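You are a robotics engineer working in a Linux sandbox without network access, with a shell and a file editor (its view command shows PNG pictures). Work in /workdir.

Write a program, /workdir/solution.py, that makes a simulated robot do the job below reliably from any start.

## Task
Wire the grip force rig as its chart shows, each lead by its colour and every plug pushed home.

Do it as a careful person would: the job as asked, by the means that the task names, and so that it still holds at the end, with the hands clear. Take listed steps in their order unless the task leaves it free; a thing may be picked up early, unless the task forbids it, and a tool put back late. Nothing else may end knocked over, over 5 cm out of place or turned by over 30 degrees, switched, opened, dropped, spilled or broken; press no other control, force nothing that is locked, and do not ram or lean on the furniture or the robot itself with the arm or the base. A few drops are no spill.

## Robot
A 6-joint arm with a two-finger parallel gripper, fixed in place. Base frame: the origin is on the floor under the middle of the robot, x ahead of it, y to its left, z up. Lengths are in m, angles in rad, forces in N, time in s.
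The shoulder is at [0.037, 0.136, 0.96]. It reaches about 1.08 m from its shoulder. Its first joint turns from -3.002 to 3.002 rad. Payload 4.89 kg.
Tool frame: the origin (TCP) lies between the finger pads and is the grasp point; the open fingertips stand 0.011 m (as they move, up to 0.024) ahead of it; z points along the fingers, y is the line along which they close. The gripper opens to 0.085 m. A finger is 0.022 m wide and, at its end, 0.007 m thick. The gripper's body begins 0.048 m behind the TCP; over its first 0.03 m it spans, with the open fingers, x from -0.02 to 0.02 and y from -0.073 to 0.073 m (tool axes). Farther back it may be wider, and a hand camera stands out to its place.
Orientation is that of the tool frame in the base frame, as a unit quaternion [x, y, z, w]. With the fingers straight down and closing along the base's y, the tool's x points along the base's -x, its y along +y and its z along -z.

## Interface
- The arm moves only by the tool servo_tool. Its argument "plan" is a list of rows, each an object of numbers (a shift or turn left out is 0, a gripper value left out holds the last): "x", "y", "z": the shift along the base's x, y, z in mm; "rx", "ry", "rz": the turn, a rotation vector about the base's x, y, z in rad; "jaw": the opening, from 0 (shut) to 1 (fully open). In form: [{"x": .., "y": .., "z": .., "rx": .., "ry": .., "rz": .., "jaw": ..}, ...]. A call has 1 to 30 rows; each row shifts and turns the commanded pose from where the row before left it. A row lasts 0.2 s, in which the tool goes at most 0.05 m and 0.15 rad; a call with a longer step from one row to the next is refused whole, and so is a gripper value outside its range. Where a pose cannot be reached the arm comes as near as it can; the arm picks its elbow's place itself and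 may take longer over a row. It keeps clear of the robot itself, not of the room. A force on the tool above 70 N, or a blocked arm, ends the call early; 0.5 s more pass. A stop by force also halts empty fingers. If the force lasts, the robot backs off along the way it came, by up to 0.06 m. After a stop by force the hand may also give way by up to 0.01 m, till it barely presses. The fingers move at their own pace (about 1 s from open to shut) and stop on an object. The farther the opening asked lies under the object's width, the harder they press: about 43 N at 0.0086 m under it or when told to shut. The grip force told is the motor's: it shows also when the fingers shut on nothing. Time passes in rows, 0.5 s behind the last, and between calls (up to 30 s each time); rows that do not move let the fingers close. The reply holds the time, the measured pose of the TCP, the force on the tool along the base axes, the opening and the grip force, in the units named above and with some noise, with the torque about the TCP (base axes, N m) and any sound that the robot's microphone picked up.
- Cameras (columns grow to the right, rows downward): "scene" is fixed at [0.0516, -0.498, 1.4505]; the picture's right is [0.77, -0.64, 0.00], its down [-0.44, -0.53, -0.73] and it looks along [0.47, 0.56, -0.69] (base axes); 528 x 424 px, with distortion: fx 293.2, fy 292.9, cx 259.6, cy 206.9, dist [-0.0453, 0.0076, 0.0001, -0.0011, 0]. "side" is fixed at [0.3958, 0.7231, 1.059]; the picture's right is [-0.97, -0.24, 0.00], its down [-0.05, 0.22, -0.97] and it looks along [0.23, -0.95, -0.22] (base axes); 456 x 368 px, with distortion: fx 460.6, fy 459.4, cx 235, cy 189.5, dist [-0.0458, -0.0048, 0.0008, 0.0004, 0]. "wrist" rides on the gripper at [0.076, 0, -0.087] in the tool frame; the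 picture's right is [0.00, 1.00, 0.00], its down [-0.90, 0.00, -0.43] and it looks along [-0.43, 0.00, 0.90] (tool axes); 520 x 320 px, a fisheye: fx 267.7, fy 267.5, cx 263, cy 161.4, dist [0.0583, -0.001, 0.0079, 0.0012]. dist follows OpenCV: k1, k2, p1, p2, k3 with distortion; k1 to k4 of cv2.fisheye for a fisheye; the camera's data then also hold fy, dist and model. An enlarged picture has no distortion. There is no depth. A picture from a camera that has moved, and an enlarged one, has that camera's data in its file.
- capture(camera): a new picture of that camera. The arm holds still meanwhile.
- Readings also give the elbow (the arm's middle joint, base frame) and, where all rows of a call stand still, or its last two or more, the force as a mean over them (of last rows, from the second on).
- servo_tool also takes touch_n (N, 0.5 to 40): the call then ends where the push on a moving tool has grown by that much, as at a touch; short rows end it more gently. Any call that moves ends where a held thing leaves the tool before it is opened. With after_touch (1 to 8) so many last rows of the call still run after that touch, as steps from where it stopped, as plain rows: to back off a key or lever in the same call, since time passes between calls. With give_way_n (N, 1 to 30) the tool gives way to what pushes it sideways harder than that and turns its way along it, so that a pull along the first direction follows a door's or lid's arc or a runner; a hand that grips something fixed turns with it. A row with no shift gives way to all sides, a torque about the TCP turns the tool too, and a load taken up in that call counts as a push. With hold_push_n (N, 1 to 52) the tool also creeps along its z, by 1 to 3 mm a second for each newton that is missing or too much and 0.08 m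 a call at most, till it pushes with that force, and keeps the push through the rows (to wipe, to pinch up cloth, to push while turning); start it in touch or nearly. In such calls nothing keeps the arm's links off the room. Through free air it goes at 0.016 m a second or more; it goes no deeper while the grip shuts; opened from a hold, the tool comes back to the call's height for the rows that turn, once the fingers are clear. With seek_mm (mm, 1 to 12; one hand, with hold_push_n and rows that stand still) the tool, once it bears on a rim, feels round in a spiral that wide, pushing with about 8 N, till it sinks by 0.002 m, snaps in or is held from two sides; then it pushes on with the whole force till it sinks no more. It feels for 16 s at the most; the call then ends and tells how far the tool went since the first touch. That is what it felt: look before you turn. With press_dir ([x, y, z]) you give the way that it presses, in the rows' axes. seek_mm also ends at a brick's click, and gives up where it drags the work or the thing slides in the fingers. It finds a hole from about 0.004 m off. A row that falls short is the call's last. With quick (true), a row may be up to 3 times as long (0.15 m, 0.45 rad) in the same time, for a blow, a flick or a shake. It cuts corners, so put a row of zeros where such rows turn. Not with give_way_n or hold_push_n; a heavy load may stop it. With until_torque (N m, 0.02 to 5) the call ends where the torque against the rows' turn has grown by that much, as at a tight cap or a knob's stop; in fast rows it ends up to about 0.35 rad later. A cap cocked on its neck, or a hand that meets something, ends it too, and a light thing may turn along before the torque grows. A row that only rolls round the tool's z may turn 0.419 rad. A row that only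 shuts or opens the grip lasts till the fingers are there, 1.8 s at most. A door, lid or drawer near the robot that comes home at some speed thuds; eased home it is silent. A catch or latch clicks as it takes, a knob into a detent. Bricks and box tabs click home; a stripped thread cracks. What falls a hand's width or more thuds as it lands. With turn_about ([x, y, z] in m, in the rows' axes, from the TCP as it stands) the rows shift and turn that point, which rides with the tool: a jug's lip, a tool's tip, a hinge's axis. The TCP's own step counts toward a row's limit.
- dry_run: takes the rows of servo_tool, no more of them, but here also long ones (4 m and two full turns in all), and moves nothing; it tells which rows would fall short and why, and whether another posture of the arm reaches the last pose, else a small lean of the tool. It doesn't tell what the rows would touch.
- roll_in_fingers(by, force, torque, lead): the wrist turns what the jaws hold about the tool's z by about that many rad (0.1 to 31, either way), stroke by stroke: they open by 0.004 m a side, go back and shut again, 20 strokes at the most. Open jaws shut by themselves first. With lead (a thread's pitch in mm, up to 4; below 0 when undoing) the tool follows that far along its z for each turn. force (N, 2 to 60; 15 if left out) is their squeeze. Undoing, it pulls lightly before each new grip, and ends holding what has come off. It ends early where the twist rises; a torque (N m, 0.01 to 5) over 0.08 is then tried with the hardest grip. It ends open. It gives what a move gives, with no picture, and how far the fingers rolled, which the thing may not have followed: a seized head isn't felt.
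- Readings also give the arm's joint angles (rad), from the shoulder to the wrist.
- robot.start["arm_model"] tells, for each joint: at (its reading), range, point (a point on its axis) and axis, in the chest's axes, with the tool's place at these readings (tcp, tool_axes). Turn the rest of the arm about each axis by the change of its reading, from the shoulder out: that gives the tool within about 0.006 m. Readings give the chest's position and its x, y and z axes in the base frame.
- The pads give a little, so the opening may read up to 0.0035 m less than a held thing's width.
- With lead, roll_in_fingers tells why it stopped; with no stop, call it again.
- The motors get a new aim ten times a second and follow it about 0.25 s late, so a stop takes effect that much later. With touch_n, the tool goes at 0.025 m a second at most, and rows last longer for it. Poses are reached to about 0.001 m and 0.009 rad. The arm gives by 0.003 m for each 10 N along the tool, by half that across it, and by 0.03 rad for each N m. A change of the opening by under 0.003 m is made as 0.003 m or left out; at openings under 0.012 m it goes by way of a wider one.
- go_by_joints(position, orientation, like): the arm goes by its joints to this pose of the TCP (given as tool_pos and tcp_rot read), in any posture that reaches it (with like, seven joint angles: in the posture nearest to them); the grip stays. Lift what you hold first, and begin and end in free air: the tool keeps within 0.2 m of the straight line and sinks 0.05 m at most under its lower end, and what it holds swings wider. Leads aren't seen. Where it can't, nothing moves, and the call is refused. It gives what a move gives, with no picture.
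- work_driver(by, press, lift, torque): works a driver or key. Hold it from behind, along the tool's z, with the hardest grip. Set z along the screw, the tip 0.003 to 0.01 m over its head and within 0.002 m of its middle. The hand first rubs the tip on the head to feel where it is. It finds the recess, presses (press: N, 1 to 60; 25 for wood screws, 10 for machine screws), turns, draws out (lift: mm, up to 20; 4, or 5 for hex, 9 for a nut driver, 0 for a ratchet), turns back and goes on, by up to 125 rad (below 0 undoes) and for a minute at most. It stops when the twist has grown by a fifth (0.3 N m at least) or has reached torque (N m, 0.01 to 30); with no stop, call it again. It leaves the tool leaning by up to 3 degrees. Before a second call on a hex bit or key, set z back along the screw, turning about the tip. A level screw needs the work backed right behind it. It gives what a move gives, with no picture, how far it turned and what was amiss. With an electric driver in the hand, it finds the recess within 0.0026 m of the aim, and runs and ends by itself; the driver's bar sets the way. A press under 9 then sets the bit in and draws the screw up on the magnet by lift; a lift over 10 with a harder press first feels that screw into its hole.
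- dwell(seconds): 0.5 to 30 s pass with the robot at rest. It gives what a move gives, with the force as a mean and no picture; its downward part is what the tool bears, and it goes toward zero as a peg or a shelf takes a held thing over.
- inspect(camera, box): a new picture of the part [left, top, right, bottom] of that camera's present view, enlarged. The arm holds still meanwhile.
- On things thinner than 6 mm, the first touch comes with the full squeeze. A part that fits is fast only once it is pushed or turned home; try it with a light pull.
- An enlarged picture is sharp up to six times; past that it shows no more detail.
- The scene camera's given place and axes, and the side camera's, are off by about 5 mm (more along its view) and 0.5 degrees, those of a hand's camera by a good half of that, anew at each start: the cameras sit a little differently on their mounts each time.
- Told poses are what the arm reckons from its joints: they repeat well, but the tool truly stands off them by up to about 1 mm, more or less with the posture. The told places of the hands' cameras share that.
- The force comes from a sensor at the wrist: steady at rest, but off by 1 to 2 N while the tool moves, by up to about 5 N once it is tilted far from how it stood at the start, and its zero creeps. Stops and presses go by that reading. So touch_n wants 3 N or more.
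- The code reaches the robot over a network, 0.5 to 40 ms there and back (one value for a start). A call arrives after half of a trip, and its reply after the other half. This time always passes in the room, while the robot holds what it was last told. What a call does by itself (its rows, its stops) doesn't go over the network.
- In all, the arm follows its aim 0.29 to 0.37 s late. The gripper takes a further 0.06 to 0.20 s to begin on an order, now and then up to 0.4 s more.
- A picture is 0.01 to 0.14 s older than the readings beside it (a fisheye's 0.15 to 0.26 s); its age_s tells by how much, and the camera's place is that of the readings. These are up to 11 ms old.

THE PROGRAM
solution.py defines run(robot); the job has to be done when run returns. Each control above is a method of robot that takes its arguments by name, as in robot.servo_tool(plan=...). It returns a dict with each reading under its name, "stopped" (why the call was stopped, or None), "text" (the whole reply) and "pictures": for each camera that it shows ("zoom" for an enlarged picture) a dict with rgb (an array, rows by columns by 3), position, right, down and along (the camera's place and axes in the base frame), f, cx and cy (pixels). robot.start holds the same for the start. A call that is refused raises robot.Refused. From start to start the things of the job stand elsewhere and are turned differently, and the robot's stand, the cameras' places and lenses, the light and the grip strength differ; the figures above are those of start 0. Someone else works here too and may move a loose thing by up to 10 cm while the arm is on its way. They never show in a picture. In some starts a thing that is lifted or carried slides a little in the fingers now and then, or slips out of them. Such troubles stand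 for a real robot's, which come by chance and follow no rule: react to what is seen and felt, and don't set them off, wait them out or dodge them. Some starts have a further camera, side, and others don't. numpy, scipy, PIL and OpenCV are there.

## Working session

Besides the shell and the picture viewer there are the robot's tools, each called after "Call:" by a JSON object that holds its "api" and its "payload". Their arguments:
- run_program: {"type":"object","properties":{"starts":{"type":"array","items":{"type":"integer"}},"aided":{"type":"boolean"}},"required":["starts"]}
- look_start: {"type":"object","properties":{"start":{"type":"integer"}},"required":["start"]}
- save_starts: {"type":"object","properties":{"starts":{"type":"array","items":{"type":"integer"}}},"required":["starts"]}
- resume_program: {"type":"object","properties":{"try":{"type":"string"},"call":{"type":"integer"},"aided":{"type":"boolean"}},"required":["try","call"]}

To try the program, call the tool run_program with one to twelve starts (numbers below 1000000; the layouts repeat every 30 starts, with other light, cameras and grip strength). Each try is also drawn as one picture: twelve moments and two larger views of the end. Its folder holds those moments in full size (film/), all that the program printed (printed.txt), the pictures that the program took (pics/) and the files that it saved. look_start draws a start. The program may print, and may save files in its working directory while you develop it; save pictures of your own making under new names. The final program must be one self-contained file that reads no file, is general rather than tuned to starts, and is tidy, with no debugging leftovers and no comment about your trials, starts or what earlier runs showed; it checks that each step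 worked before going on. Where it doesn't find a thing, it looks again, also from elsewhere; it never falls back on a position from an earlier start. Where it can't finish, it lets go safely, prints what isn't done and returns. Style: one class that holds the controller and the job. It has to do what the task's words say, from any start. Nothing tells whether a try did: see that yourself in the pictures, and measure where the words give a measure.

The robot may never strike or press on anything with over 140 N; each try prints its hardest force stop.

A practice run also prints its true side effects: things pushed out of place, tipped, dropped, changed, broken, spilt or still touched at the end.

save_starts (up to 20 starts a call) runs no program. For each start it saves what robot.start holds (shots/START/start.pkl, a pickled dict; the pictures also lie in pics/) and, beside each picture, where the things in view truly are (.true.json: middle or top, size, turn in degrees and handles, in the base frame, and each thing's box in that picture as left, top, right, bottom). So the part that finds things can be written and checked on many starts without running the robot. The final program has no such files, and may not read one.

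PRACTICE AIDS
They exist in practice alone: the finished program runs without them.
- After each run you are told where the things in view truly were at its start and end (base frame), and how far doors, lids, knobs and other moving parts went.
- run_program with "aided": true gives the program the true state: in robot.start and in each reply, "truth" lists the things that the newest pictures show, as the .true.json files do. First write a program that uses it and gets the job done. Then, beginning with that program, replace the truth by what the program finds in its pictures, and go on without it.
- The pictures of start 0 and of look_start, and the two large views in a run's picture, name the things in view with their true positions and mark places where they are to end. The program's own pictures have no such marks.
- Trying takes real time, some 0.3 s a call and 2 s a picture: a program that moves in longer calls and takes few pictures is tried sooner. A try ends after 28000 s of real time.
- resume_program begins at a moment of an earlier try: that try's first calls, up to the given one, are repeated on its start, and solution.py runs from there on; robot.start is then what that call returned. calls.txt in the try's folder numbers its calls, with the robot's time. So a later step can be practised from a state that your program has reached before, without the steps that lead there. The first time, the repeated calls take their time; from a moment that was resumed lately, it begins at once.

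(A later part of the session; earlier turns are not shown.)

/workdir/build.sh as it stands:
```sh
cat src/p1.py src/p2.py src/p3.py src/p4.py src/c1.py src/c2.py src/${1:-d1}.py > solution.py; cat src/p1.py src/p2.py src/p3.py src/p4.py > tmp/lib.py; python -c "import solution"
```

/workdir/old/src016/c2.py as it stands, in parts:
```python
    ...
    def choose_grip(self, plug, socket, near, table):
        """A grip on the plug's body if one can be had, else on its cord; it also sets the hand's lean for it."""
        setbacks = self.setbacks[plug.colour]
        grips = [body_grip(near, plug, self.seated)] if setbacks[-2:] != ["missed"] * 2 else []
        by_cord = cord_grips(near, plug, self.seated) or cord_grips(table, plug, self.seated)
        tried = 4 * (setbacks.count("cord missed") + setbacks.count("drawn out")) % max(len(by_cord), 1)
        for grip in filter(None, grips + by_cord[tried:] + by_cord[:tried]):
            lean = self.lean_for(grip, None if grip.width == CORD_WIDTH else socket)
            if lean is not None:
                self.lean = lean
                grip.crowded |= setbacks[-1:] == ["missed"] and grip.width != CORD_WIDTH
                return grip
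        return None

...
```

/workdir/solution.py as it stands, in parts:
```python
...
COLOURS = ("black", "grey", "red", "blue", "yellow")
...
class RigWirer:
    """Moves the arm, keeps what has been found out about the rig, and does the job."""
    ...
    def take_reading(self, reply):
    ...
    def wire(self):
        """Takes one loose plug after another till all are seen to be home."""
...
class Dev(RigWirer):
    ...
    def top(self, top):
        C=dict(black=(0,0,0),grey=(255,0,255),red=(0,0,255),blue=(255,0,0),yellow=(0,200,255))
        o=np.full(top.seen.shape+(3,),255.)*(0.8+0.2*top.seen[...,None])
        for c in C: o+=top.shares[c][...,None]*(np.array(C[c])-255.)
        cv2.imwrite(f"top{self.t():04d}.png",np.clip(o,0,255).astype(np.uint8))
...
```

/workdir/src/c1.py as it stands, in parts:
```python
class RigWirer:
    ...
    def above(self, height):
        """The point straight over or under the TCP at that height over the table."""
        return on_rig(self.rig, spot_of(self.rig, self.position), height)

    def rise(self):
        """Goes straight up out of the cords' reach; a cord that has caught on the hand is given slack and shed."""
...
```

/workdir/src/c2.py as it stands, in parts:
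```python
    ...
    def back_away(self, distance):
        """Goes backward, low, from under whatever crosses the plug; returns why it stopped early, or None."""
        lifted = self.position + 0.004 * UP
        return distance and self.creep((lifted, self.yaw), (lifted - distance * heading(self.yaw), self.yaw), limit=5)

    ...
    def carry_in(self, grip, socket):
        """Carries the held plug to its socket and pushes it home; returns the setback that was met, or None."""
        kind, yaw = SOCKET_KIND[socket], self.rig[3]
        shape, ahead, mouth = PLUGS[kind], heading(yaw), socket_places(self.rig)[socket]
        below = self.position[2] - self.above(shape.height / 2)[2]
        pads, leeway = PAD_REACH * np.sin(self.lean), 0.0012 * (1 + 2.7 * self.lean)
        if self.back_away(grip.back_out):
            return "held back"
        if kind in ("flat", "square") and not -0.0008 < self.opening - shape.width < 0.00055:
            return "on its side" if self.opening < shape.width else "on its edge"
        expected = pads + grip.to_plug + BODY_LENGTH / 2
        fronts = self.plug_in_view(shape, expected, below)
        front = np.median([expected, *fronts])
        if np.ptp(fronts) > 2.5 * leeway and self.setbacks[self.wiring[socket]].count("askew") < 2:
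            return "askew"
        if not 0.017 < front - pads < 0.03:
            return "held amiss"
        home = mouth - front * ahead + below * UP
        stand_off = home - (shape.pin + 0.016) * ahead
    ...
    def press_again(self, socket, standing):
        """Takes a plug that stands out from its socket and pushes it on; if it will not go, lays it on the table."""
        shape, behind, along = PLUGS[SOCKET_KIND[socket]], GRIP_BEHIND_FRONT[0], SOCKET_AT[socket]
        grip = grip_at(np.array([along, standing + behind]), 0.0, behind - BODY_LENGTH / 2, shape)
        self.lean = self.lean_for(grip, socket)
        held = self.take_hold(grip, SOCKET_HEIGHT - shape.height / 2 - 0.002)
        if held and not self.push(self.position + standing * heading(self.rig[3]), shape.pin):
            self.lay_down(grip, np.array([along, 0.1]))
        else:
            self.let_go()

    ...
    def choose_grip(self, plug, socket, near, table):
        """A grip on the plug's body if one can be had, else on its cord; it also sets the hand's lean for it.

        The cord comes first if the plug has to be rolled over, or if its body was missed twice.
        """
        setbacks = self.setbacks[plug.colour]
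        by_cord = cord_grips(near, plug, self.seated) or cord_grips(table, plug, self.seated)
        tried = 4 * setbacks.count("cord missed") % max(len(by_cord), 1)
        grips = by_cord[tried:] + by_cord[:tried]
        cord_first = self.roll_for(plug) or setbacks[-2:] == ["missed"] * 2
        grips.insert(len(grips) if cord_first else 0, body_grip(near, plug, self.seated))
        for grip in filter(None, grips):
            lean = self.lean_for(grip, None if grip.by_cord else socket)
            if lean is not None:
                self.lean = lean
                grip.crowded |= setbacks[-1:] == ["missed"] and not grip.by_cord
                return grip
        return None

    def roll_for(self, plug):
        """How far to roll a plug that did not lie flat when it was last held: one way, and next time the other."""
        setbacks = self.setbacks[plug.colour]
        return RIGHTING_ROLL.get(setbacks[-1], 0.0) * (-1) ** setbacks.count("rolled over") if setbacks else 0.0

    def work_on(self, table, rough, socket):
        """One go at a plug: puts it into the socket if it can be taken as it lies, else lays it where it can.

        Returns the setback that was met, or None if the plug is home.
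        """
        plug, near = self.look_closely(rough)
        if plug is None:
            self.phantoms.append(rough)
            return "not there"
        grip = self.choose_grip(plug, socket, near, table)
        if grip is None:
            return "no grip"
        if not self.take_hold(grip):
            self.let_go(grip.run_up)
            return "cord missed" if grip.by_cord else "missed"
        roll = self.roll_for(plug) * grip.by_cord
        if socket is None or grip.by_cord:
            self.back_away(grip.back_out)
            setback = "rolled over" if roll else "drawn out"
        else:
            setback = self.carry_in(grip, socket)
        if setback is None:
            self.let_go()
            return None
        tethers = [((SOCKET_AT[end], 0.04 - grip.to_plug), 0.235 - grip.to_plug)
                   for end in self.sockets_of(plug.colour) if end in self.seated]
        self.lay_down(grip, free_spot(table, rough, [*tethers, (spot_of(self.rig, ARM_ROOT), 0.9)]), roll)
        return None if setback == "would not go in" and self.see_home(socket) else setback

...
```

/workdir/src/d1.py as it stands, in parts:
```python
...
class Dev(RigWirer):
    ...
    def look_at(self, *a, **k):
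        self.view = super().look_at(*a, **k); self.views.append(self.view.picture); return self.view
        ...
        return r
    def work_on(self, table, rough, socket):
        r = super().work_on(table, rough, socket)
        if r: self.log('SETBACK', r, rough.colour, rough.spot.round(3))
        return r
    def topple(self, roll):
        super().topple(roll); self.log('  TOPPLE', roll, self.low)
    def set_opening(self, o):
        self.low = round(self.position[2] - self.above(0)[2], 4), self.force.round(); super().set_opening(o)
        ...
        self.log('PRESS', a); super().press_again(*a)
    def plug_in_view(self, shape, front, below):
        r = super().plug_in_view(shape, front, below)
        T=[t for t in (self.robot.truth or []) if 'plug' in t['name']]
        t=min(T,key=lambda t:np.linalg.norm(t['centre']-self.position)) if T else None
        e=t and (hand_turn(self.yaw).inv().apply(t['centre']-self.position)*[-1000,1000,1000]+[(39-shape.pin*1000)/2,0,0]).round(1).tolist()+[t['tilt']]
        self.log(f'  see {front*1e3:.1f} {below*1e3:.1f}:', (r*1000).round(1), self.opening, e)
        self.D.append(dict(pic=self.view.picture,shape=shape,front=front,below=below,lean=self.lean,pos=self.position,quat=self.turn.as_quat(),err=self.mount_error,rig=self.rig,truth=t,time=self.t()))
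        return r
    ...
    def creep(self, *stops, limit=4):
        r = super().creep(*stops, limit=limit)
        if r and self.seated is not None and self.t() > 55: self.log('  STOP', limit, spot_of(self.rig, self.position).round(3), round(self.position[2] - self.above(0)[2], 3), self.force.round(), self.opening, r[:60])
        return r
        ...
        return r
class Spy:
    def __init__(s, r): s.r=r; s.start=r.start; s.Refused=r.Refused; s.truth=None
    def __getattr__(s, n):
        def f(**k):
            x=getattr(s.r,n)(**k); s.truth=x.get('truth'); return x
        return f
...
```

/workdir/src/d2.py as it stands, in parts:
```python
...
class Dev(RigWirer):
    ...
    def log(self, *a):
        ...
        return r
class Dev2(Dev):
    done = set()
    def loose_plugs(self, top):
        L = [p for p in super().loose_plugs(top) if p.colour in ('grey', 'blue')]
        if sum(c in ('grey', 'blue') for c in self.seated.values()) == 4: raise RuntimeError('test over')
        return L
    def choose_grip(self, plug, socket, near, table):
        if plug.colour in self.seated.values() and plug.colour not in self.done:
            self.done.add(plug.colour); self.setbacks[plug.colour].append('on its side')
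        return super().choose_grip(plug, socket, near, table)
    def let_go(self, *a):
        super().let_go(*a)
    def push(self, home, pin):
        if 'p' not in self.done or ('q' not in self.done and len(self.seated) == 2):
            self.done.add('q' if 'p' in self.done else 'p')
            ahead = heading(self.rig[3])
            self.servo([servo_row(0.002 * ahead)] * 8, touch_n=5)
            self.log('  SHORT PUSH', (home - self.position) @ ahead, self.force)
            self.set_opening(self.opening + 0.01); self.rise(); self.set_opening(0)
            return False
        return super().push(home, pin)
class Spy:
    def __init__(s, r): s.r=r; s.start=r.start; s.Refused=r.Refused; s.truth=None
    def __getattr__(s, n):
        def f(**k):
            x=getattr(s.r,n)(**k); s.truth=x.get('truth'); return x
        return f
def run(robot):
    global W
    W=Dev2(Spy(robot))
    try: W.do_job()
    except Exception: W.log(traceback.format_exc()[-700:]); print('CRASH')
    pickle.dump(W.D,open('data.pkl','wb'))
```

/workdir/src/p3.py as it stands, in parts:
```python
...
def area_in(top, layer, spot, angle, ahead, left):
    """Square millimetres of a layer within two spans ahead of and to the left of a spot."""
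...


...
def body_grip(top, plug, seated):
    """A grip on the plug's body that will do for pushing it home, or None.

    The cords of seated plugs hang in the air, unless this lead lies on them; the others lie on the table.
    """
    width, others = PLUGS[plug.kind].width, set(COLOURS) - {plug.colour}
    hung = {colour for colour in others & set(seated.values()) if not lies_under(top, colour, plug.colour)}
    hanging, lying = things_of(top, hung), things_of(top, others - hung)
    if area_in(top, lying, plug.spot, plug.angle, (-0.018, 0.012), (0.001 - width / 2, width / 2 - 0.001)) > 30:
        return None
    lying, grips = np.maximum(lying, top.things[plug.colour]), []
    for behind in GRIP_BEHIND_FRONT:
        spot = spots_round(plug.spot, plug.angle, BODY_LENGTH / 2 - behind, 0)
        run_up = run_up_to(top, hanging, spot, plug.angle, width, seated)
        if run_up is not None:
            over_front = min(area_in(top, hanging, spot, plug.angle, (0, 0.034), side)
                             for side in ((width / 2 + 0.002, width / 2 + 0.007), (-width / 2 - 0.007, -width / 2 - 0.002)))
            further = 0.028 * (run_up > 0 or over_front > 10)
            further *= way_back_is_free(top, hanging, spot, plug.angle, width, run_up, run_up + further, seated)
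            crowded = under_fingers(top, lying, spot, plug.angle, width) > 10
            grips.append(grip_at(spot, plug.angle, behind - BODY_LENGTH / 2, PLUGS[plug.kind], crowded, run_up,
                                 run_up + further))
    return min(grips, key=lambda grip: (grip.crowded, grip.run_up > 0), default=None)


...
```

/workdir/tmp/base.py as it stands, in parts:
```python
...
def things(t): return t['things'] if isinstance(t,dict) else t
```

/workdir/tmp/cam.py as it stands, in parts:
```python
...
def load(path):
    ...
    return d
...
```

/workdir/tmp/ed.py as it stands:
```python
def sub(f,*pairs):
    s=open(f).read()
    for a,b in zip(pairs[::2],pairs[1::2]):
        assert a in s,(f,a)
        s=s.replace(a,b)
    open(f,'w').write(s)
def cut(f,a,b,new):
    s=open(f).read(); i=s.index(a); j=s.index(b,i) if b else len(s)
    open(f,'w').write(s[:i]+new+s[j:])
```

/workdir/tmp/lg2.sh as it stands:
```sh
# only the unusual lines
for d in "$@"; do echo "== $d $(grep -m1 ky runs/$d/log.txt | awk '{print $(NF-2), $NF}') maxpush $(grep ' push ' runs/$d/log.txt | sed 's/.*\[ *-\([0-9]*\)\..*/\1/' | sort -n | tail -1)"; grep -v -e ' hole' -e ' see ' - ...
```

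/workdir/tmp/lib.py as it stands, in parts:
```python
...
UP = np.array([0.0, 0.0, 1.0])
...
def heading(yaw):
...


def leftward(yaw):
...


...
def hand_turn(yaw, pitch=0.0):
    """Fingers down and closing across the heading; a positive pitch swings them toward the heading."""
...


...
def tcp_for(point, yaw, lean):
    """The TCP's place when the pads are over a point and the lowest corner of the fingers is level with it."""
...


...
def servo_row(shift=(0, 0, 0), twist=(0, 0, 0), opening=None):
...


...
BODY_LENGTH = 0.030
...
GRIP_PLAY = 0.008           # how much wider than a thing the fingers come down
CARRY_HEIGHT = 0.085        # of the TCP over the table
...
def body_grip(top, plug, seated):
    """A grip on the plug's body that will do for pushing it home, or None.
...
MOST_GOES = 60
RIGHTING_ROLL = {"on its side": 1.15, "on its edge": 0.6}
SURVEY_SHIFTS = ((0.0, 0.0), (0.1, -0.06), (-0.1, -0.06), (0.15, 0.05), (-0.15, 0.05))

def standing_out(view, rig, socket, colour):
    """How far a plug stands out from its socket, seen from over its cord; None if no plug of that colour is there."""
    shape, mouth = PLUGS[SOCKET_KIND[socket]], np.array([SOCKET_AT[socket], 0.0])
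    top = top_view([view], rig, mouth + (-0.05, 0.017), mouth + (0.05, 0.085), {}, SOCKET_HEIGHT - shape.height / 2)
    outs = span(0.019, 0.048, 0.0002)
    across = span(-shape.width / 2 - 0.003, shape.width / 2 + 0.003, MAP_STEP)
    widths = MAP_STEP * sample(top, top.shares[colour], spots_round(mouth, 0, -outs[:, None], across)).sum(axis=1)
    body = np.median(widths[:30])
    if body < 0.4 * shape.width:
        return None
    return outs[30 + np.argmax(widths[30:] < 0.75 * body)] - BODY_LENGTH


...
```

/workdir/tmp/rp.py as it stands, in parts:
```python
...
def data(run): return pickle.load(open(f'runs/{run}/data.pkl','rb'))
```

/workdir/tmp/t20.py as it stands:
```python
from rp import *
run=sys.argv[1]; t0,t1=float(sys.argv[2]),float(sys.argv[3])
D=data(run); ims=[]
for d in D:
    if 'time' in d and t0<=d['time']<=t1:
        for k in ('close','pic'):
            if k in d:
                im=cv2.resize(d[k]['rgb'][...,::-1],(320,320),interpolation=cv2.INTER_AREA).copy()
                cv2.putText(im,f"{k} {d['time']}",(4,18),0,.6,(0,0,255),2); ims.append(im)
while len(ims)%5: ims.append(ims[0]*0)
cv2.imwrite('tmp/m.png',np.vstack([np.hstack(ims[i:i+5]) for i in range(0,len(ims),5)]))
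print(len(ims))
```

View /workdir/tmp/m.png

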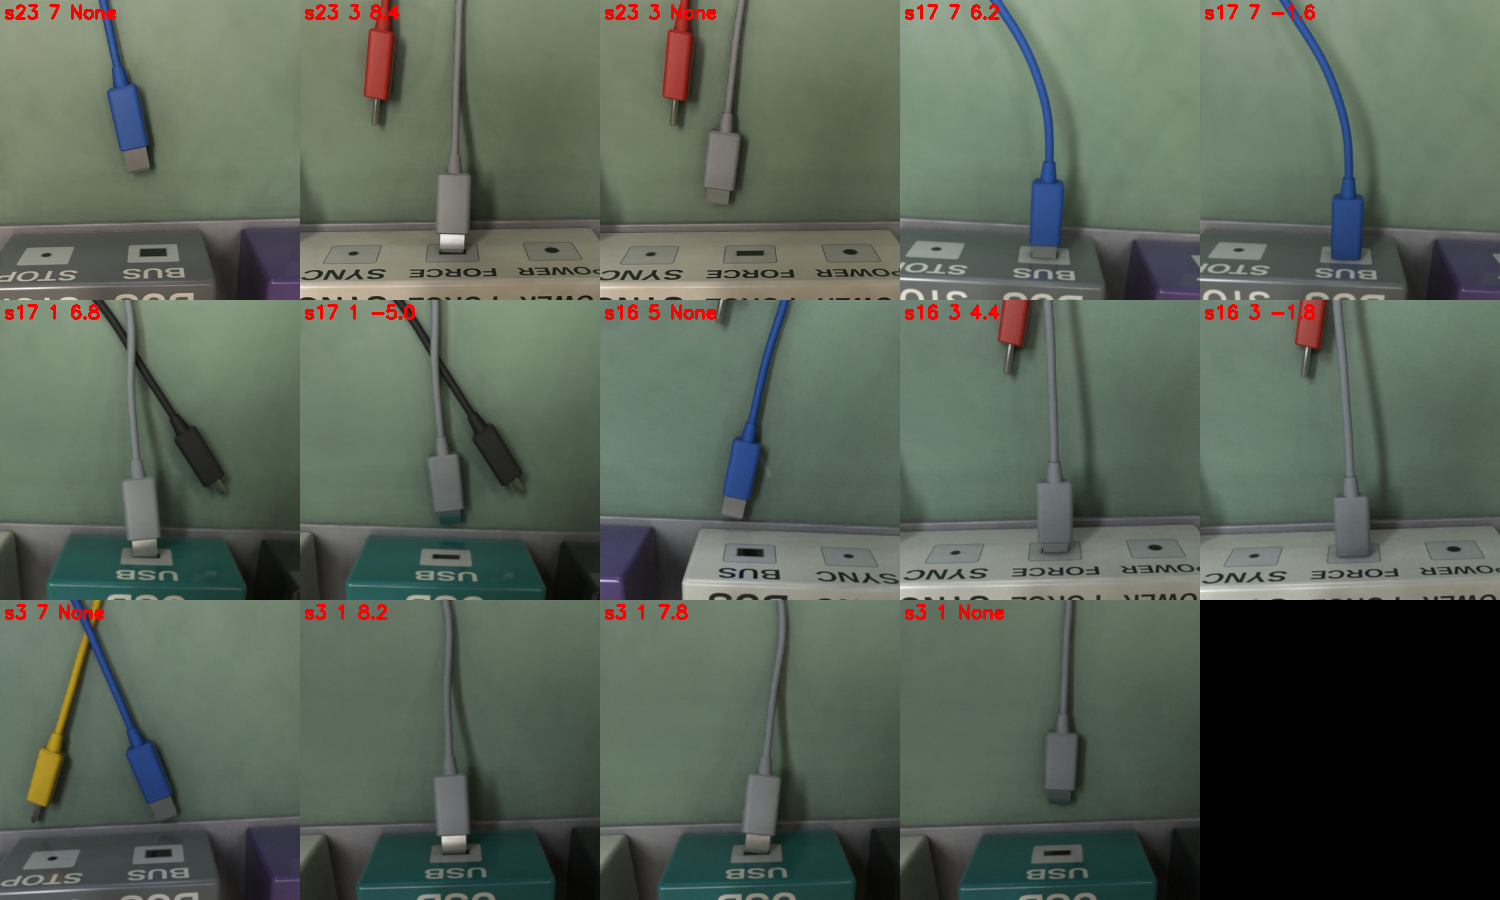

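```bash
cd /workdir && cat > tmp/e31.py <<'E'
from ed import *
sub('src/p4.py','''RIGHTING_ROLL = {"on its side": 1.15, "on its edge": 0.6}
''','''TOPPLING_ROLL = 0.95
''',
'''    body = np.median(widths[:30])
    if body < 0.4 * shape.width:
        return None
    return outs[30 + np.argmax(widths[30:] < 0.75 * body)] - BODY_LENGTH
''','''    body = np.median(widths[:30])
    rear = np.argmax(widths[30:] < 0.75 * body)
    return outs[30 + rear] - BODY_LENGTH if body > 0.4 * shape.width and rear > 0 else None
''')
sub('src/c2.py','SOCKET_HEIGHT - shape.height / 2 - 0.002)','SOCKET_HEIGHT - shape.height / 2 - 0.009)',
'''        if kind in ("flat", "square") and not -0.0008 < self.opening - shape.width < 0.00055:
            return "on its side" if self.opening < shape.width else "on its edge"
''','',
'''        cord_first = self.roll_for(plug) or setbacks[-2:] == ["missed"] * 2
        grips.insert(len(grips) if cord_first else 0, body_grip(near, plug, self.seated))
''','''        grips.insert(len(grips) if setbacks[-2:] == ["missed"] * 2 else 0, body_grip(near, plug, self.seated))
''',
'''        """A grip on the plug's body if one can be had, else on its cord; it also sets the hand's lean for it.

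        The cord comes first if the plug has to be rolled over, or if its body was missed twice.
        """
''','''        """A grip on the plug's body if one can be had, else on its cord; it also sets the hand's lean for it."""
''',
'4 * setbacks.count("cord missed") %','4 * (setbacks.count("cord missed") + setbacks.count("drawn out")) %',
'''        roll = self.roll_for(plug) * grip.by_cord
        if socket is None or grip.by_cord:
            self.back_away(grip.back_out)
            setback = "rolled over" if roll else "drawn out"
''','''        roll = 0.0
        if plug.kind in ("flat", "square") and not (grip.by_cord or -0.0008 < self.opening - grip.width < 0.00055):
            if self.opening < grip.width:
                self.hold_by_top(grip)
            setback, roll = "not flat", TOPPLING_ROLL * (-1) ** self.setbacks[plug.colour].count("not flat")
            self.back_away(grip.back_out)
        elif socket is None or grip.by_cord:
            setback = "drawn out"
            self.back_away(grip.back_out)
''')
cut('src/c2.py','    def roll_for','    def work_on','')
cut('src/c2.py','    def topple','    def plug_in_view','''    def hold_by_top(self, grip):
        """Shifts the hold on a plug that lies on its side to the upper half of it."""
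        self.set_opening(self.opening + GRIP_PLAY)
        self.creep((self.above(tcp_for(0.008 * UP, self.yaw, self.lean)[2]), self.yaw))
        self.set_opening(grip.height - 0.004)

    def topple(self, roll):
        """Sets the held plug down rolled about its axis, and draws the lower finger from under it."""
        away = -np.sign(roll) * leftward(self.yaw)
        self.servo([servo_row(twist=roll / 10 * heading(self.yaw))] * 10 + [servo_row()] * 2)
        self.servo([servo_row((self.above(0.018) - self.position) / 14)] * 14, touch_n=4)
        self.servo([servo_row(0.003 * UP)] + [servo_row()] * 2)
        self.set_opening(self.opening + 0.005)
        self.servo([servo_row(0.005 * away)] * 7 + [servo_row(0.005 * (away + UP))] * 8, touch_n=7)

''')
E
python tmp/e31.py; python - <<'E'
import sys; sys.path.insert(0,'/workdir/tmp')
from lib import *
# which way does the hand lean for a positive roll about the heading?
t=Rotation.from_rotvec(0.95*heading(0))*hand_turn(0)
print('fingers',t.apply(UP).round(2),'left',leftward(0))
s=open('/workdir/src/d1.py').read()
s=s.replace('''class Spy:''','''class Dev2(Dev):
    done = set()
    def loose_plugs(self, top):
        L = [p for p in super().loose_plugs(top) if p.colour in ('grey', 'blue')]
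        if sum(c in ('grey', 'blue') for c in self.seated.values()) == 4: raise RuntimeError('test over')
        return L
    def snap(self):
        p = self.position + 0.025 * self.turn.apply(UP)
        v = self.look_at(p, 0.05); self.D.append(dict(pic=v.picture, time=self.t()))
    def servo(self, rows, **o):
        r = super().servo(rows, **o)
        if self.film: self.snap()
        return r
    film = False
    def topple(self, roll):
        self.film = True; super().topple(roll); self.film = False
    def carry_in(self, grip, socket):
        c = self.wiring[socket]
        n = self.setbacks[c].count('forced')
        if c in self.seated.values() and c not in self.done:
            self.done.add(c)
            # twist it well past its side and drop it
            self.back_away(0.03)
            self.creep((self.above(CARRY_HEIGHT), self.yaw))
            sgn = 1 if self.robot.start['wrist_force'] is None or int(self.rig[0] * 20) % 2 else -1
            self.servo([servo_row(twist=sgn * 0.15 * heading(self.yaw))] * 9 + [servo_row()] * 2)
            self.servo([servo_row(-0.005 * UP)] * 12, touch_n=4)
            self.servo([servo_row(0.01 * UP)] + [servo_row()] * 2)
            self.set_opening(0.03)
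            self.servo([servo_row(-0.008 * sgn * leftward(self.yaw))] * 3 + [servo_row(0.02 * UP)] * 4)
            self.rise(); self.set_opening(0)
            return 'forced'
        return super().carry_in(grip, socket)
class Spy:''').replace('W=Dev(','W=Dev2(')
open('/workdir/src/d2.py','w').write(s)
E
sh build.sh d2
```

```text
fingers [ 0.    0.81 -0.58] left [-0.  1.  0.]
```

```bash
cd /workdir && awk '$2>1195 && $2<1215' runs/016_start23/calls.txt | cut -c1-100; python - <<'E'
import sys; sys.path.insert(0,'/workdir/tmp')
from rp import *
D=[d for d in data('016_start23') if 'survey' in d and 1150<d['time']<1250]
d=D[0]; print(d['time'],d['rig'].tolist(),d['err'].tolist(),d['seated'])
S=pickle.load(open('shots/23/start.pkl','rb'))
import solution
class R: start=S
W=solution.RigWirer(R)
lens={k:(np.array(v).tolist() if not isinstance(v,str) else v) for k,v in W.lens.items()}
s=open('src/d2.py').read()
s=s[:s.index('def run(robot)')]+f'''
def run(robot):
    global W
    W = Dev2.__new__(Dev2)
    W.robot = Spy(robot); W.mount_error = np.array({d['err'].tolist()}); W.rig = np.array({d['rig'].tolist()})
    W.wiring = ['black','grey','black','grey','red','blue','red','blue','yellow','yellow']
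    W.seated = {d['seated']}; W.setbacks = {{c: [] for c in COLOURS}}; W.phantoms = []; W.lean = 0.0
    W.take_reading(robot.start); W.roll_limit = {W.roll_limit}; W.lens = {lens}
    W.picture_size = np.array({W.picture_size.tolist()}); W.camera_offset = np.array({W.camera_offset.tolist()}); W.camera_axes = np.array({W.camera_axes.tolist()})
    W.done = {{'blue', 'grey'}}
    global MOST_GOES
    MOST_GOES = 6
    try: W.wire()
    except Exception: W.log(traceback.format_exc()[-700:]); print('CRASH')
    pickle.dump(W.D,open('data.pkl','wb'))
'''
open('src/d3.py','w').write(s)
E
sh build.sh d3
```

```text
599 1197.6 s servo_tool
600 1200.4 s servo_tool
601 1203.9 s servo_tool
602 1203.9 s inspect
603 1207.0 s servo_tool
604 1207.1 s inspect
605 1210.3 s servo_tool
606 1210.4 s inspect
1170 [0.7629689349955625, 0.26503801652075376, 0.778440683899629, 0.001974289173026517] [0.0067361264636212935, 0.0014668939398480728, 0.004227714556621033, 0.00118033456133623, -0.0015416815194203481, 0.0025791416959166868] {8: 'yellow', 9: 'yellow', 4: 'red', 6: 'red', 1: 'grey', 3: 'grey', 0: 'black', 2: 'black', 7: 'blue'}
```

Call:
{"api": "resume_program", "payload": {"try": "016_start23", "call": 600, "aided": true}}

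```text
start 23: the program ran to its end; ended at 1382 s after 98 calls; force stops 0; side effects: none; picture: runs/018_start23/film.png
truly, at the start (base frame, m): black lead middle [0.576, 0.287, 0.743]; black plug middle [0.68, 0.287, 0.746], turned -119.0 degrees; black plug middle [0.632, 0.199, 0.746], turned -119.0 degrees; grey lead middle [0.641, 0.071, 0.743]; grey plug middle [0.728, 0.128, 0.745], turned -85.0 degrees; grey plug middle [0.737, 0.029, 0.745], turned -85.0 degrees; red lead middle [0.58, -0.065, 0.743]; red plug middle [0.681, -0.034, 0.746], turned -101.0 degrees; red plug middle [0.663, -0.133, 0.746], turned -101.0 degrees; blue lead middle [0.58, -0.185, 0.743]; blue plug middle [0.686, -0.191, 0.746], turned -121.0 degrees; blue plug middle [0.634, -0.276, 0.746], turned -121.0 degrees; yellow lead middle [0.631, -0.443, 0.743]; yellow plug middle [0.72, -0.384, 0.746], turned -84.0 degrees; yellow plug middle [0.73, -0.483, 0.746], turned -84.0 degrees
truly, at the end (base frame, m): black lead middle [0.675, 0.158, 0.77]; black plug middle [0.75, 0.265, 0.778], turned -89.0 degrees; black plug middle [0.75, 0.05, 0.778], turned -90.0 degrees; grey lead middle [0.665, 0.078, 0.765]; grey plug middle [0.75, 0.155, 0.778], turned -89.0 degrees; grey plug middle [0.75, 0.0, 0.778], turned -91.0 degrees; red lead middle [0.666, -0.128, 0.762]; red plug middle [0.752, -0.05, 0.778], turned -90.0 degrees; red plug middle [0.752, -0.195, 0.778], turned -90.0 degrees; blue lead middle [0.744, -0.163, 0.796]; blue plug middle [0.752, -0.1, 0.779], turned -90.0 degrees; blue plug middle [0.752, -0.284, 0.778], turned 88.0 degrees; yellow lead middle [0.66, -0.386, 0.764]; yellow plug middle [0.752, -0.339, 0.778], turned -90.0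 degrees; yellow plug middle [0.752, -0.432, 0.778], turned -90.0 degrees; wiring chart middle [1.012, -0.065, 0.873], turned -75.0 degrees
```

```bash
cd /workdir && cat runs/018_start23/log.txt | cut -c1-170 | sed 's/stopped in row [0-9]*: the force on the tool changed.*/touch/'; python tmp/t20.py 018_start23 0 5000; ls runs/018_start23/film
```

```text
1216 plug blue 5 [0.485 0.089] 33 0.83 0/0
1235   lay [0.452 0.177]
1258   TOPPLE 0.95 (np.float64(0.0281), array([ 2., -1.,  1.]))
1270 SETBACK not flat blue [0.488 0.089]
1287 plug blue 5 [0.512 0.143] 123 0.87 0/0
1298   STOP 4 [0.52  0.137] 0.027 [ 1. -1.  4.] 0.0234 touch
1302   see 24.5 20.9: [25.4 25.7] 0.015 [23.8, 0.0, 19.8, 90]
1323   see 24.5 20.9: [25.5 25.6] 0.0147 [26.1, -0.6, 19.8, 90]
1323   hole [-0.   0.6  0.2]
1339   push 7.9/4 6.0/5 5.2/10 4.2/13 3.4/15 0.6/16 -1.4/12! -1.4/19 -1.2/2 [-19.  -1.   2.] -0.006 True
1344   STOP 4 [0.365 0.024] 0.109 [-1. -3. -1.] 0.0248 touch
1346   STOP 7 [0.366 0.006] 0.106 [-3. -4. -2.] 0.0248 touch
1348   STOP 4 [0.368 0.006] 0.111 [-3. -4. -3.] 0.0248 touch
1382 check [-2.8, -2.4, -4.0, -2.2, -2.4, -1.4, -1.6, -1.4, -0.8, -1.4]
10
00_0s.png
01_43s.png
02_98s.png
03_137s.png
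04_201s.png
05_339s.png
06_469s.png
07_726s.png
08_855s.png
09_1002s.png
10_1242s.png
11_1382s.png
```

View /workdir/tmp/m.png

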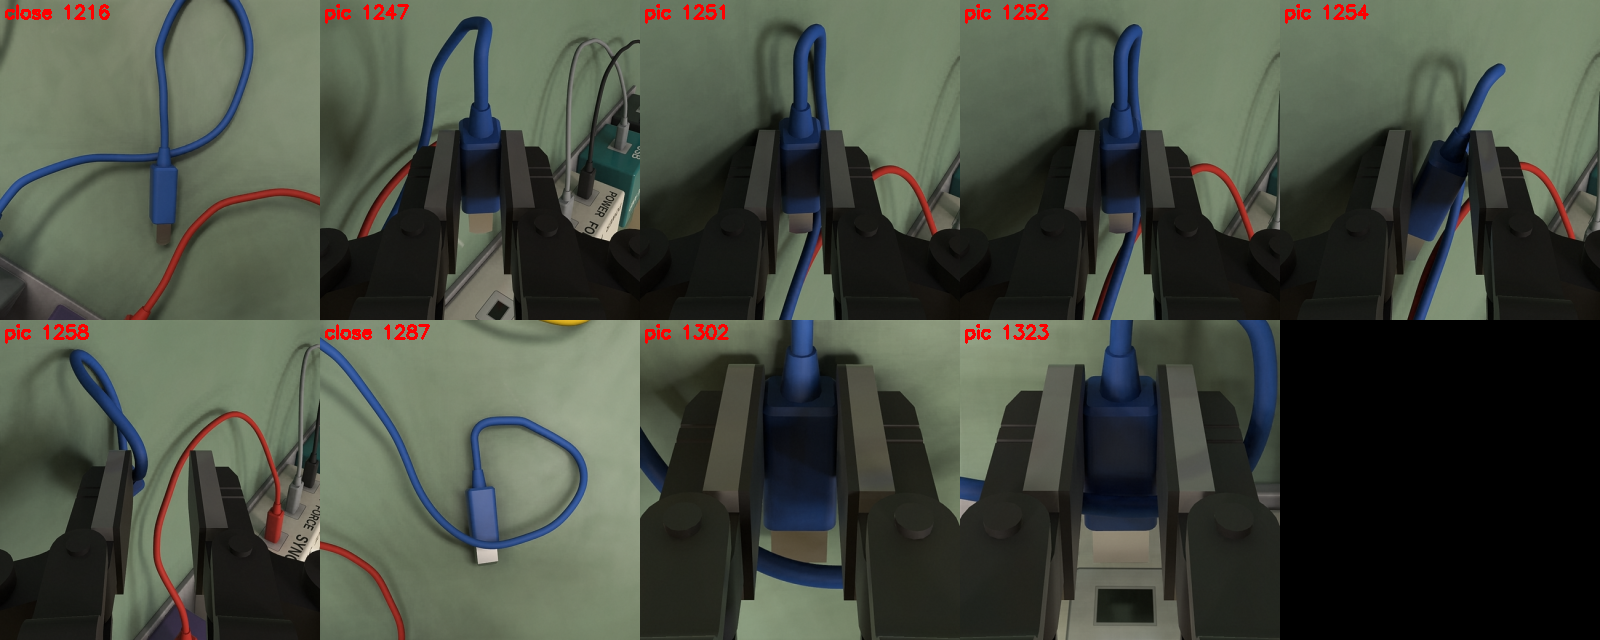

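View /workdir/runs/018_start23/film.png

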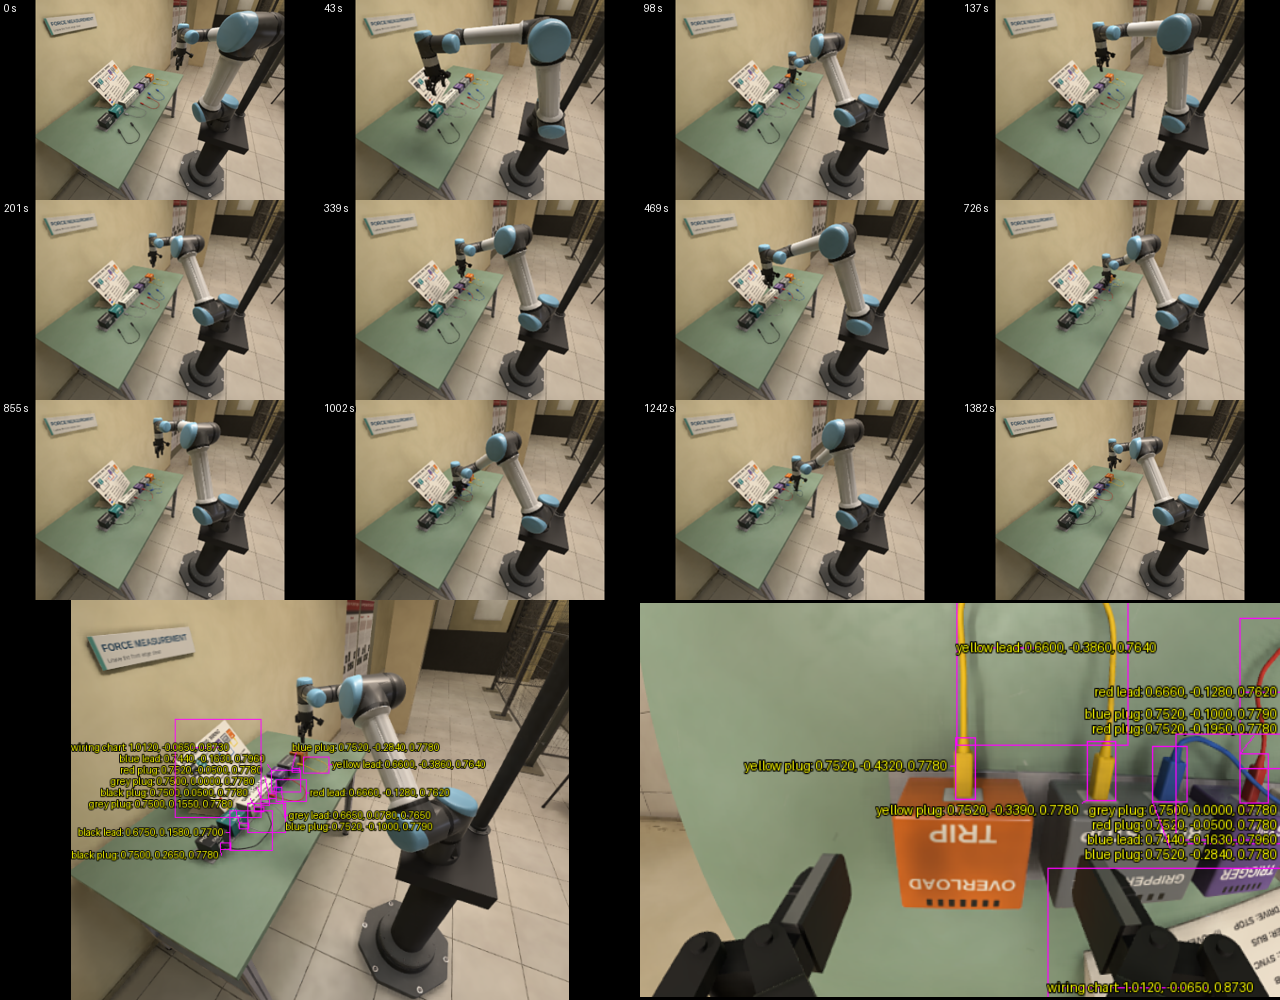

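```bash
cd /workdir && cat > tmp/e32.py <<'E'
from ed import *
cut('src/p3.py','''            over_front = min(''','''            further *= way_back''','''            over_front = min(area_in(top, crossing, spot, plug.angle, (0, 0.034), side) for side in (beside, -beside[::-1]))
            further = 0.028 * (run_up > 0 or over_front > 10)
''')
sub('src/p3.py','''    lying, grips = np.maximum(lying, top.things[plug.colour]), []
''','''    lying, crossing = (np.maximum(layer, top.things[plug.colour]) for layer in (lying, hanging))
    beside, grips = width / 2 + np.array([0.002, 0.007]), []
''',
'''            over_front = min(area_in(top, crossing, spot, plug.angle, (0, 0.034), side) for side in (beside, -beside[::-1]))
''','''            over_front = min(area_in(top, crossing, spot, plug.angle, (0, 0.034), side)
                             for side in (beside, -beside[::-1]))
''')
E
python tmp/e32.py && sh build.sh && sed -n '/^def body_grip/,/^def cord_course/p' solution.py
```

```text
def body_grip(top, plug, seated):
    """A grip on the plug's body that will do for pushing it home, or None.

    The cords of seated plugs hang in the air, unless this lead lies on them; the others lie on the table.
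    """
    width, others = PLUGS[plug.kind].width, set(COLOURS) - {plug.colour}
    hung = {colour for colour in others & set(seated.values()) if not lies_under(top, colour, plug.colour)}
    hanging, lying = things_of(top, hung), things_of(top, others - hung)
    if area_in(top, lying, plug.spot, plug.angle, (-0.018, 0.012), (0.001 - width / 2, width / 2 - 0.001)) > 30:
        return None
    lying, crossing = (np.maximum(layer, top.things[plug.colour]) for layer in (lying, hanging))
    beside, grips = width / 2 + np.array([0.002, 0.007]), []
    for behind in GRIP_BEHIND_FRONT:
        spot = spots_round(plug.spot, plug.angle, BODY_LENGTH / 2 - behind, 0)
        run_up = run_up_to(top, hanging, spot, plug.angle, width, seated)
        if run_up is not None:
            over_front = min(area_in(top, crossing, spot, plug.angle, (0, 0.034), side)
                             for side in (beside, -beside[::-1]))
            further = 0.028 * (run_up > 0 or over_front > 10)
            further *= way_back_is_free(top, hanging, spot, plug.angle, width, run_up, run_up + further, seated)
            crowded = under_fingers(top, lying, spot, plug.angle, width) > 10
            grips.append(grip_at(spot, plug.angle, behind - BODY_LENGTH / 2, PLUGS[plug.kind], crowded, run_up,
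                                 run_up + further))
    return min(grips, key=lambda grip: (grip.crowded, grip.run_up > 0), default=None)


def cord_course(top, plug):
```

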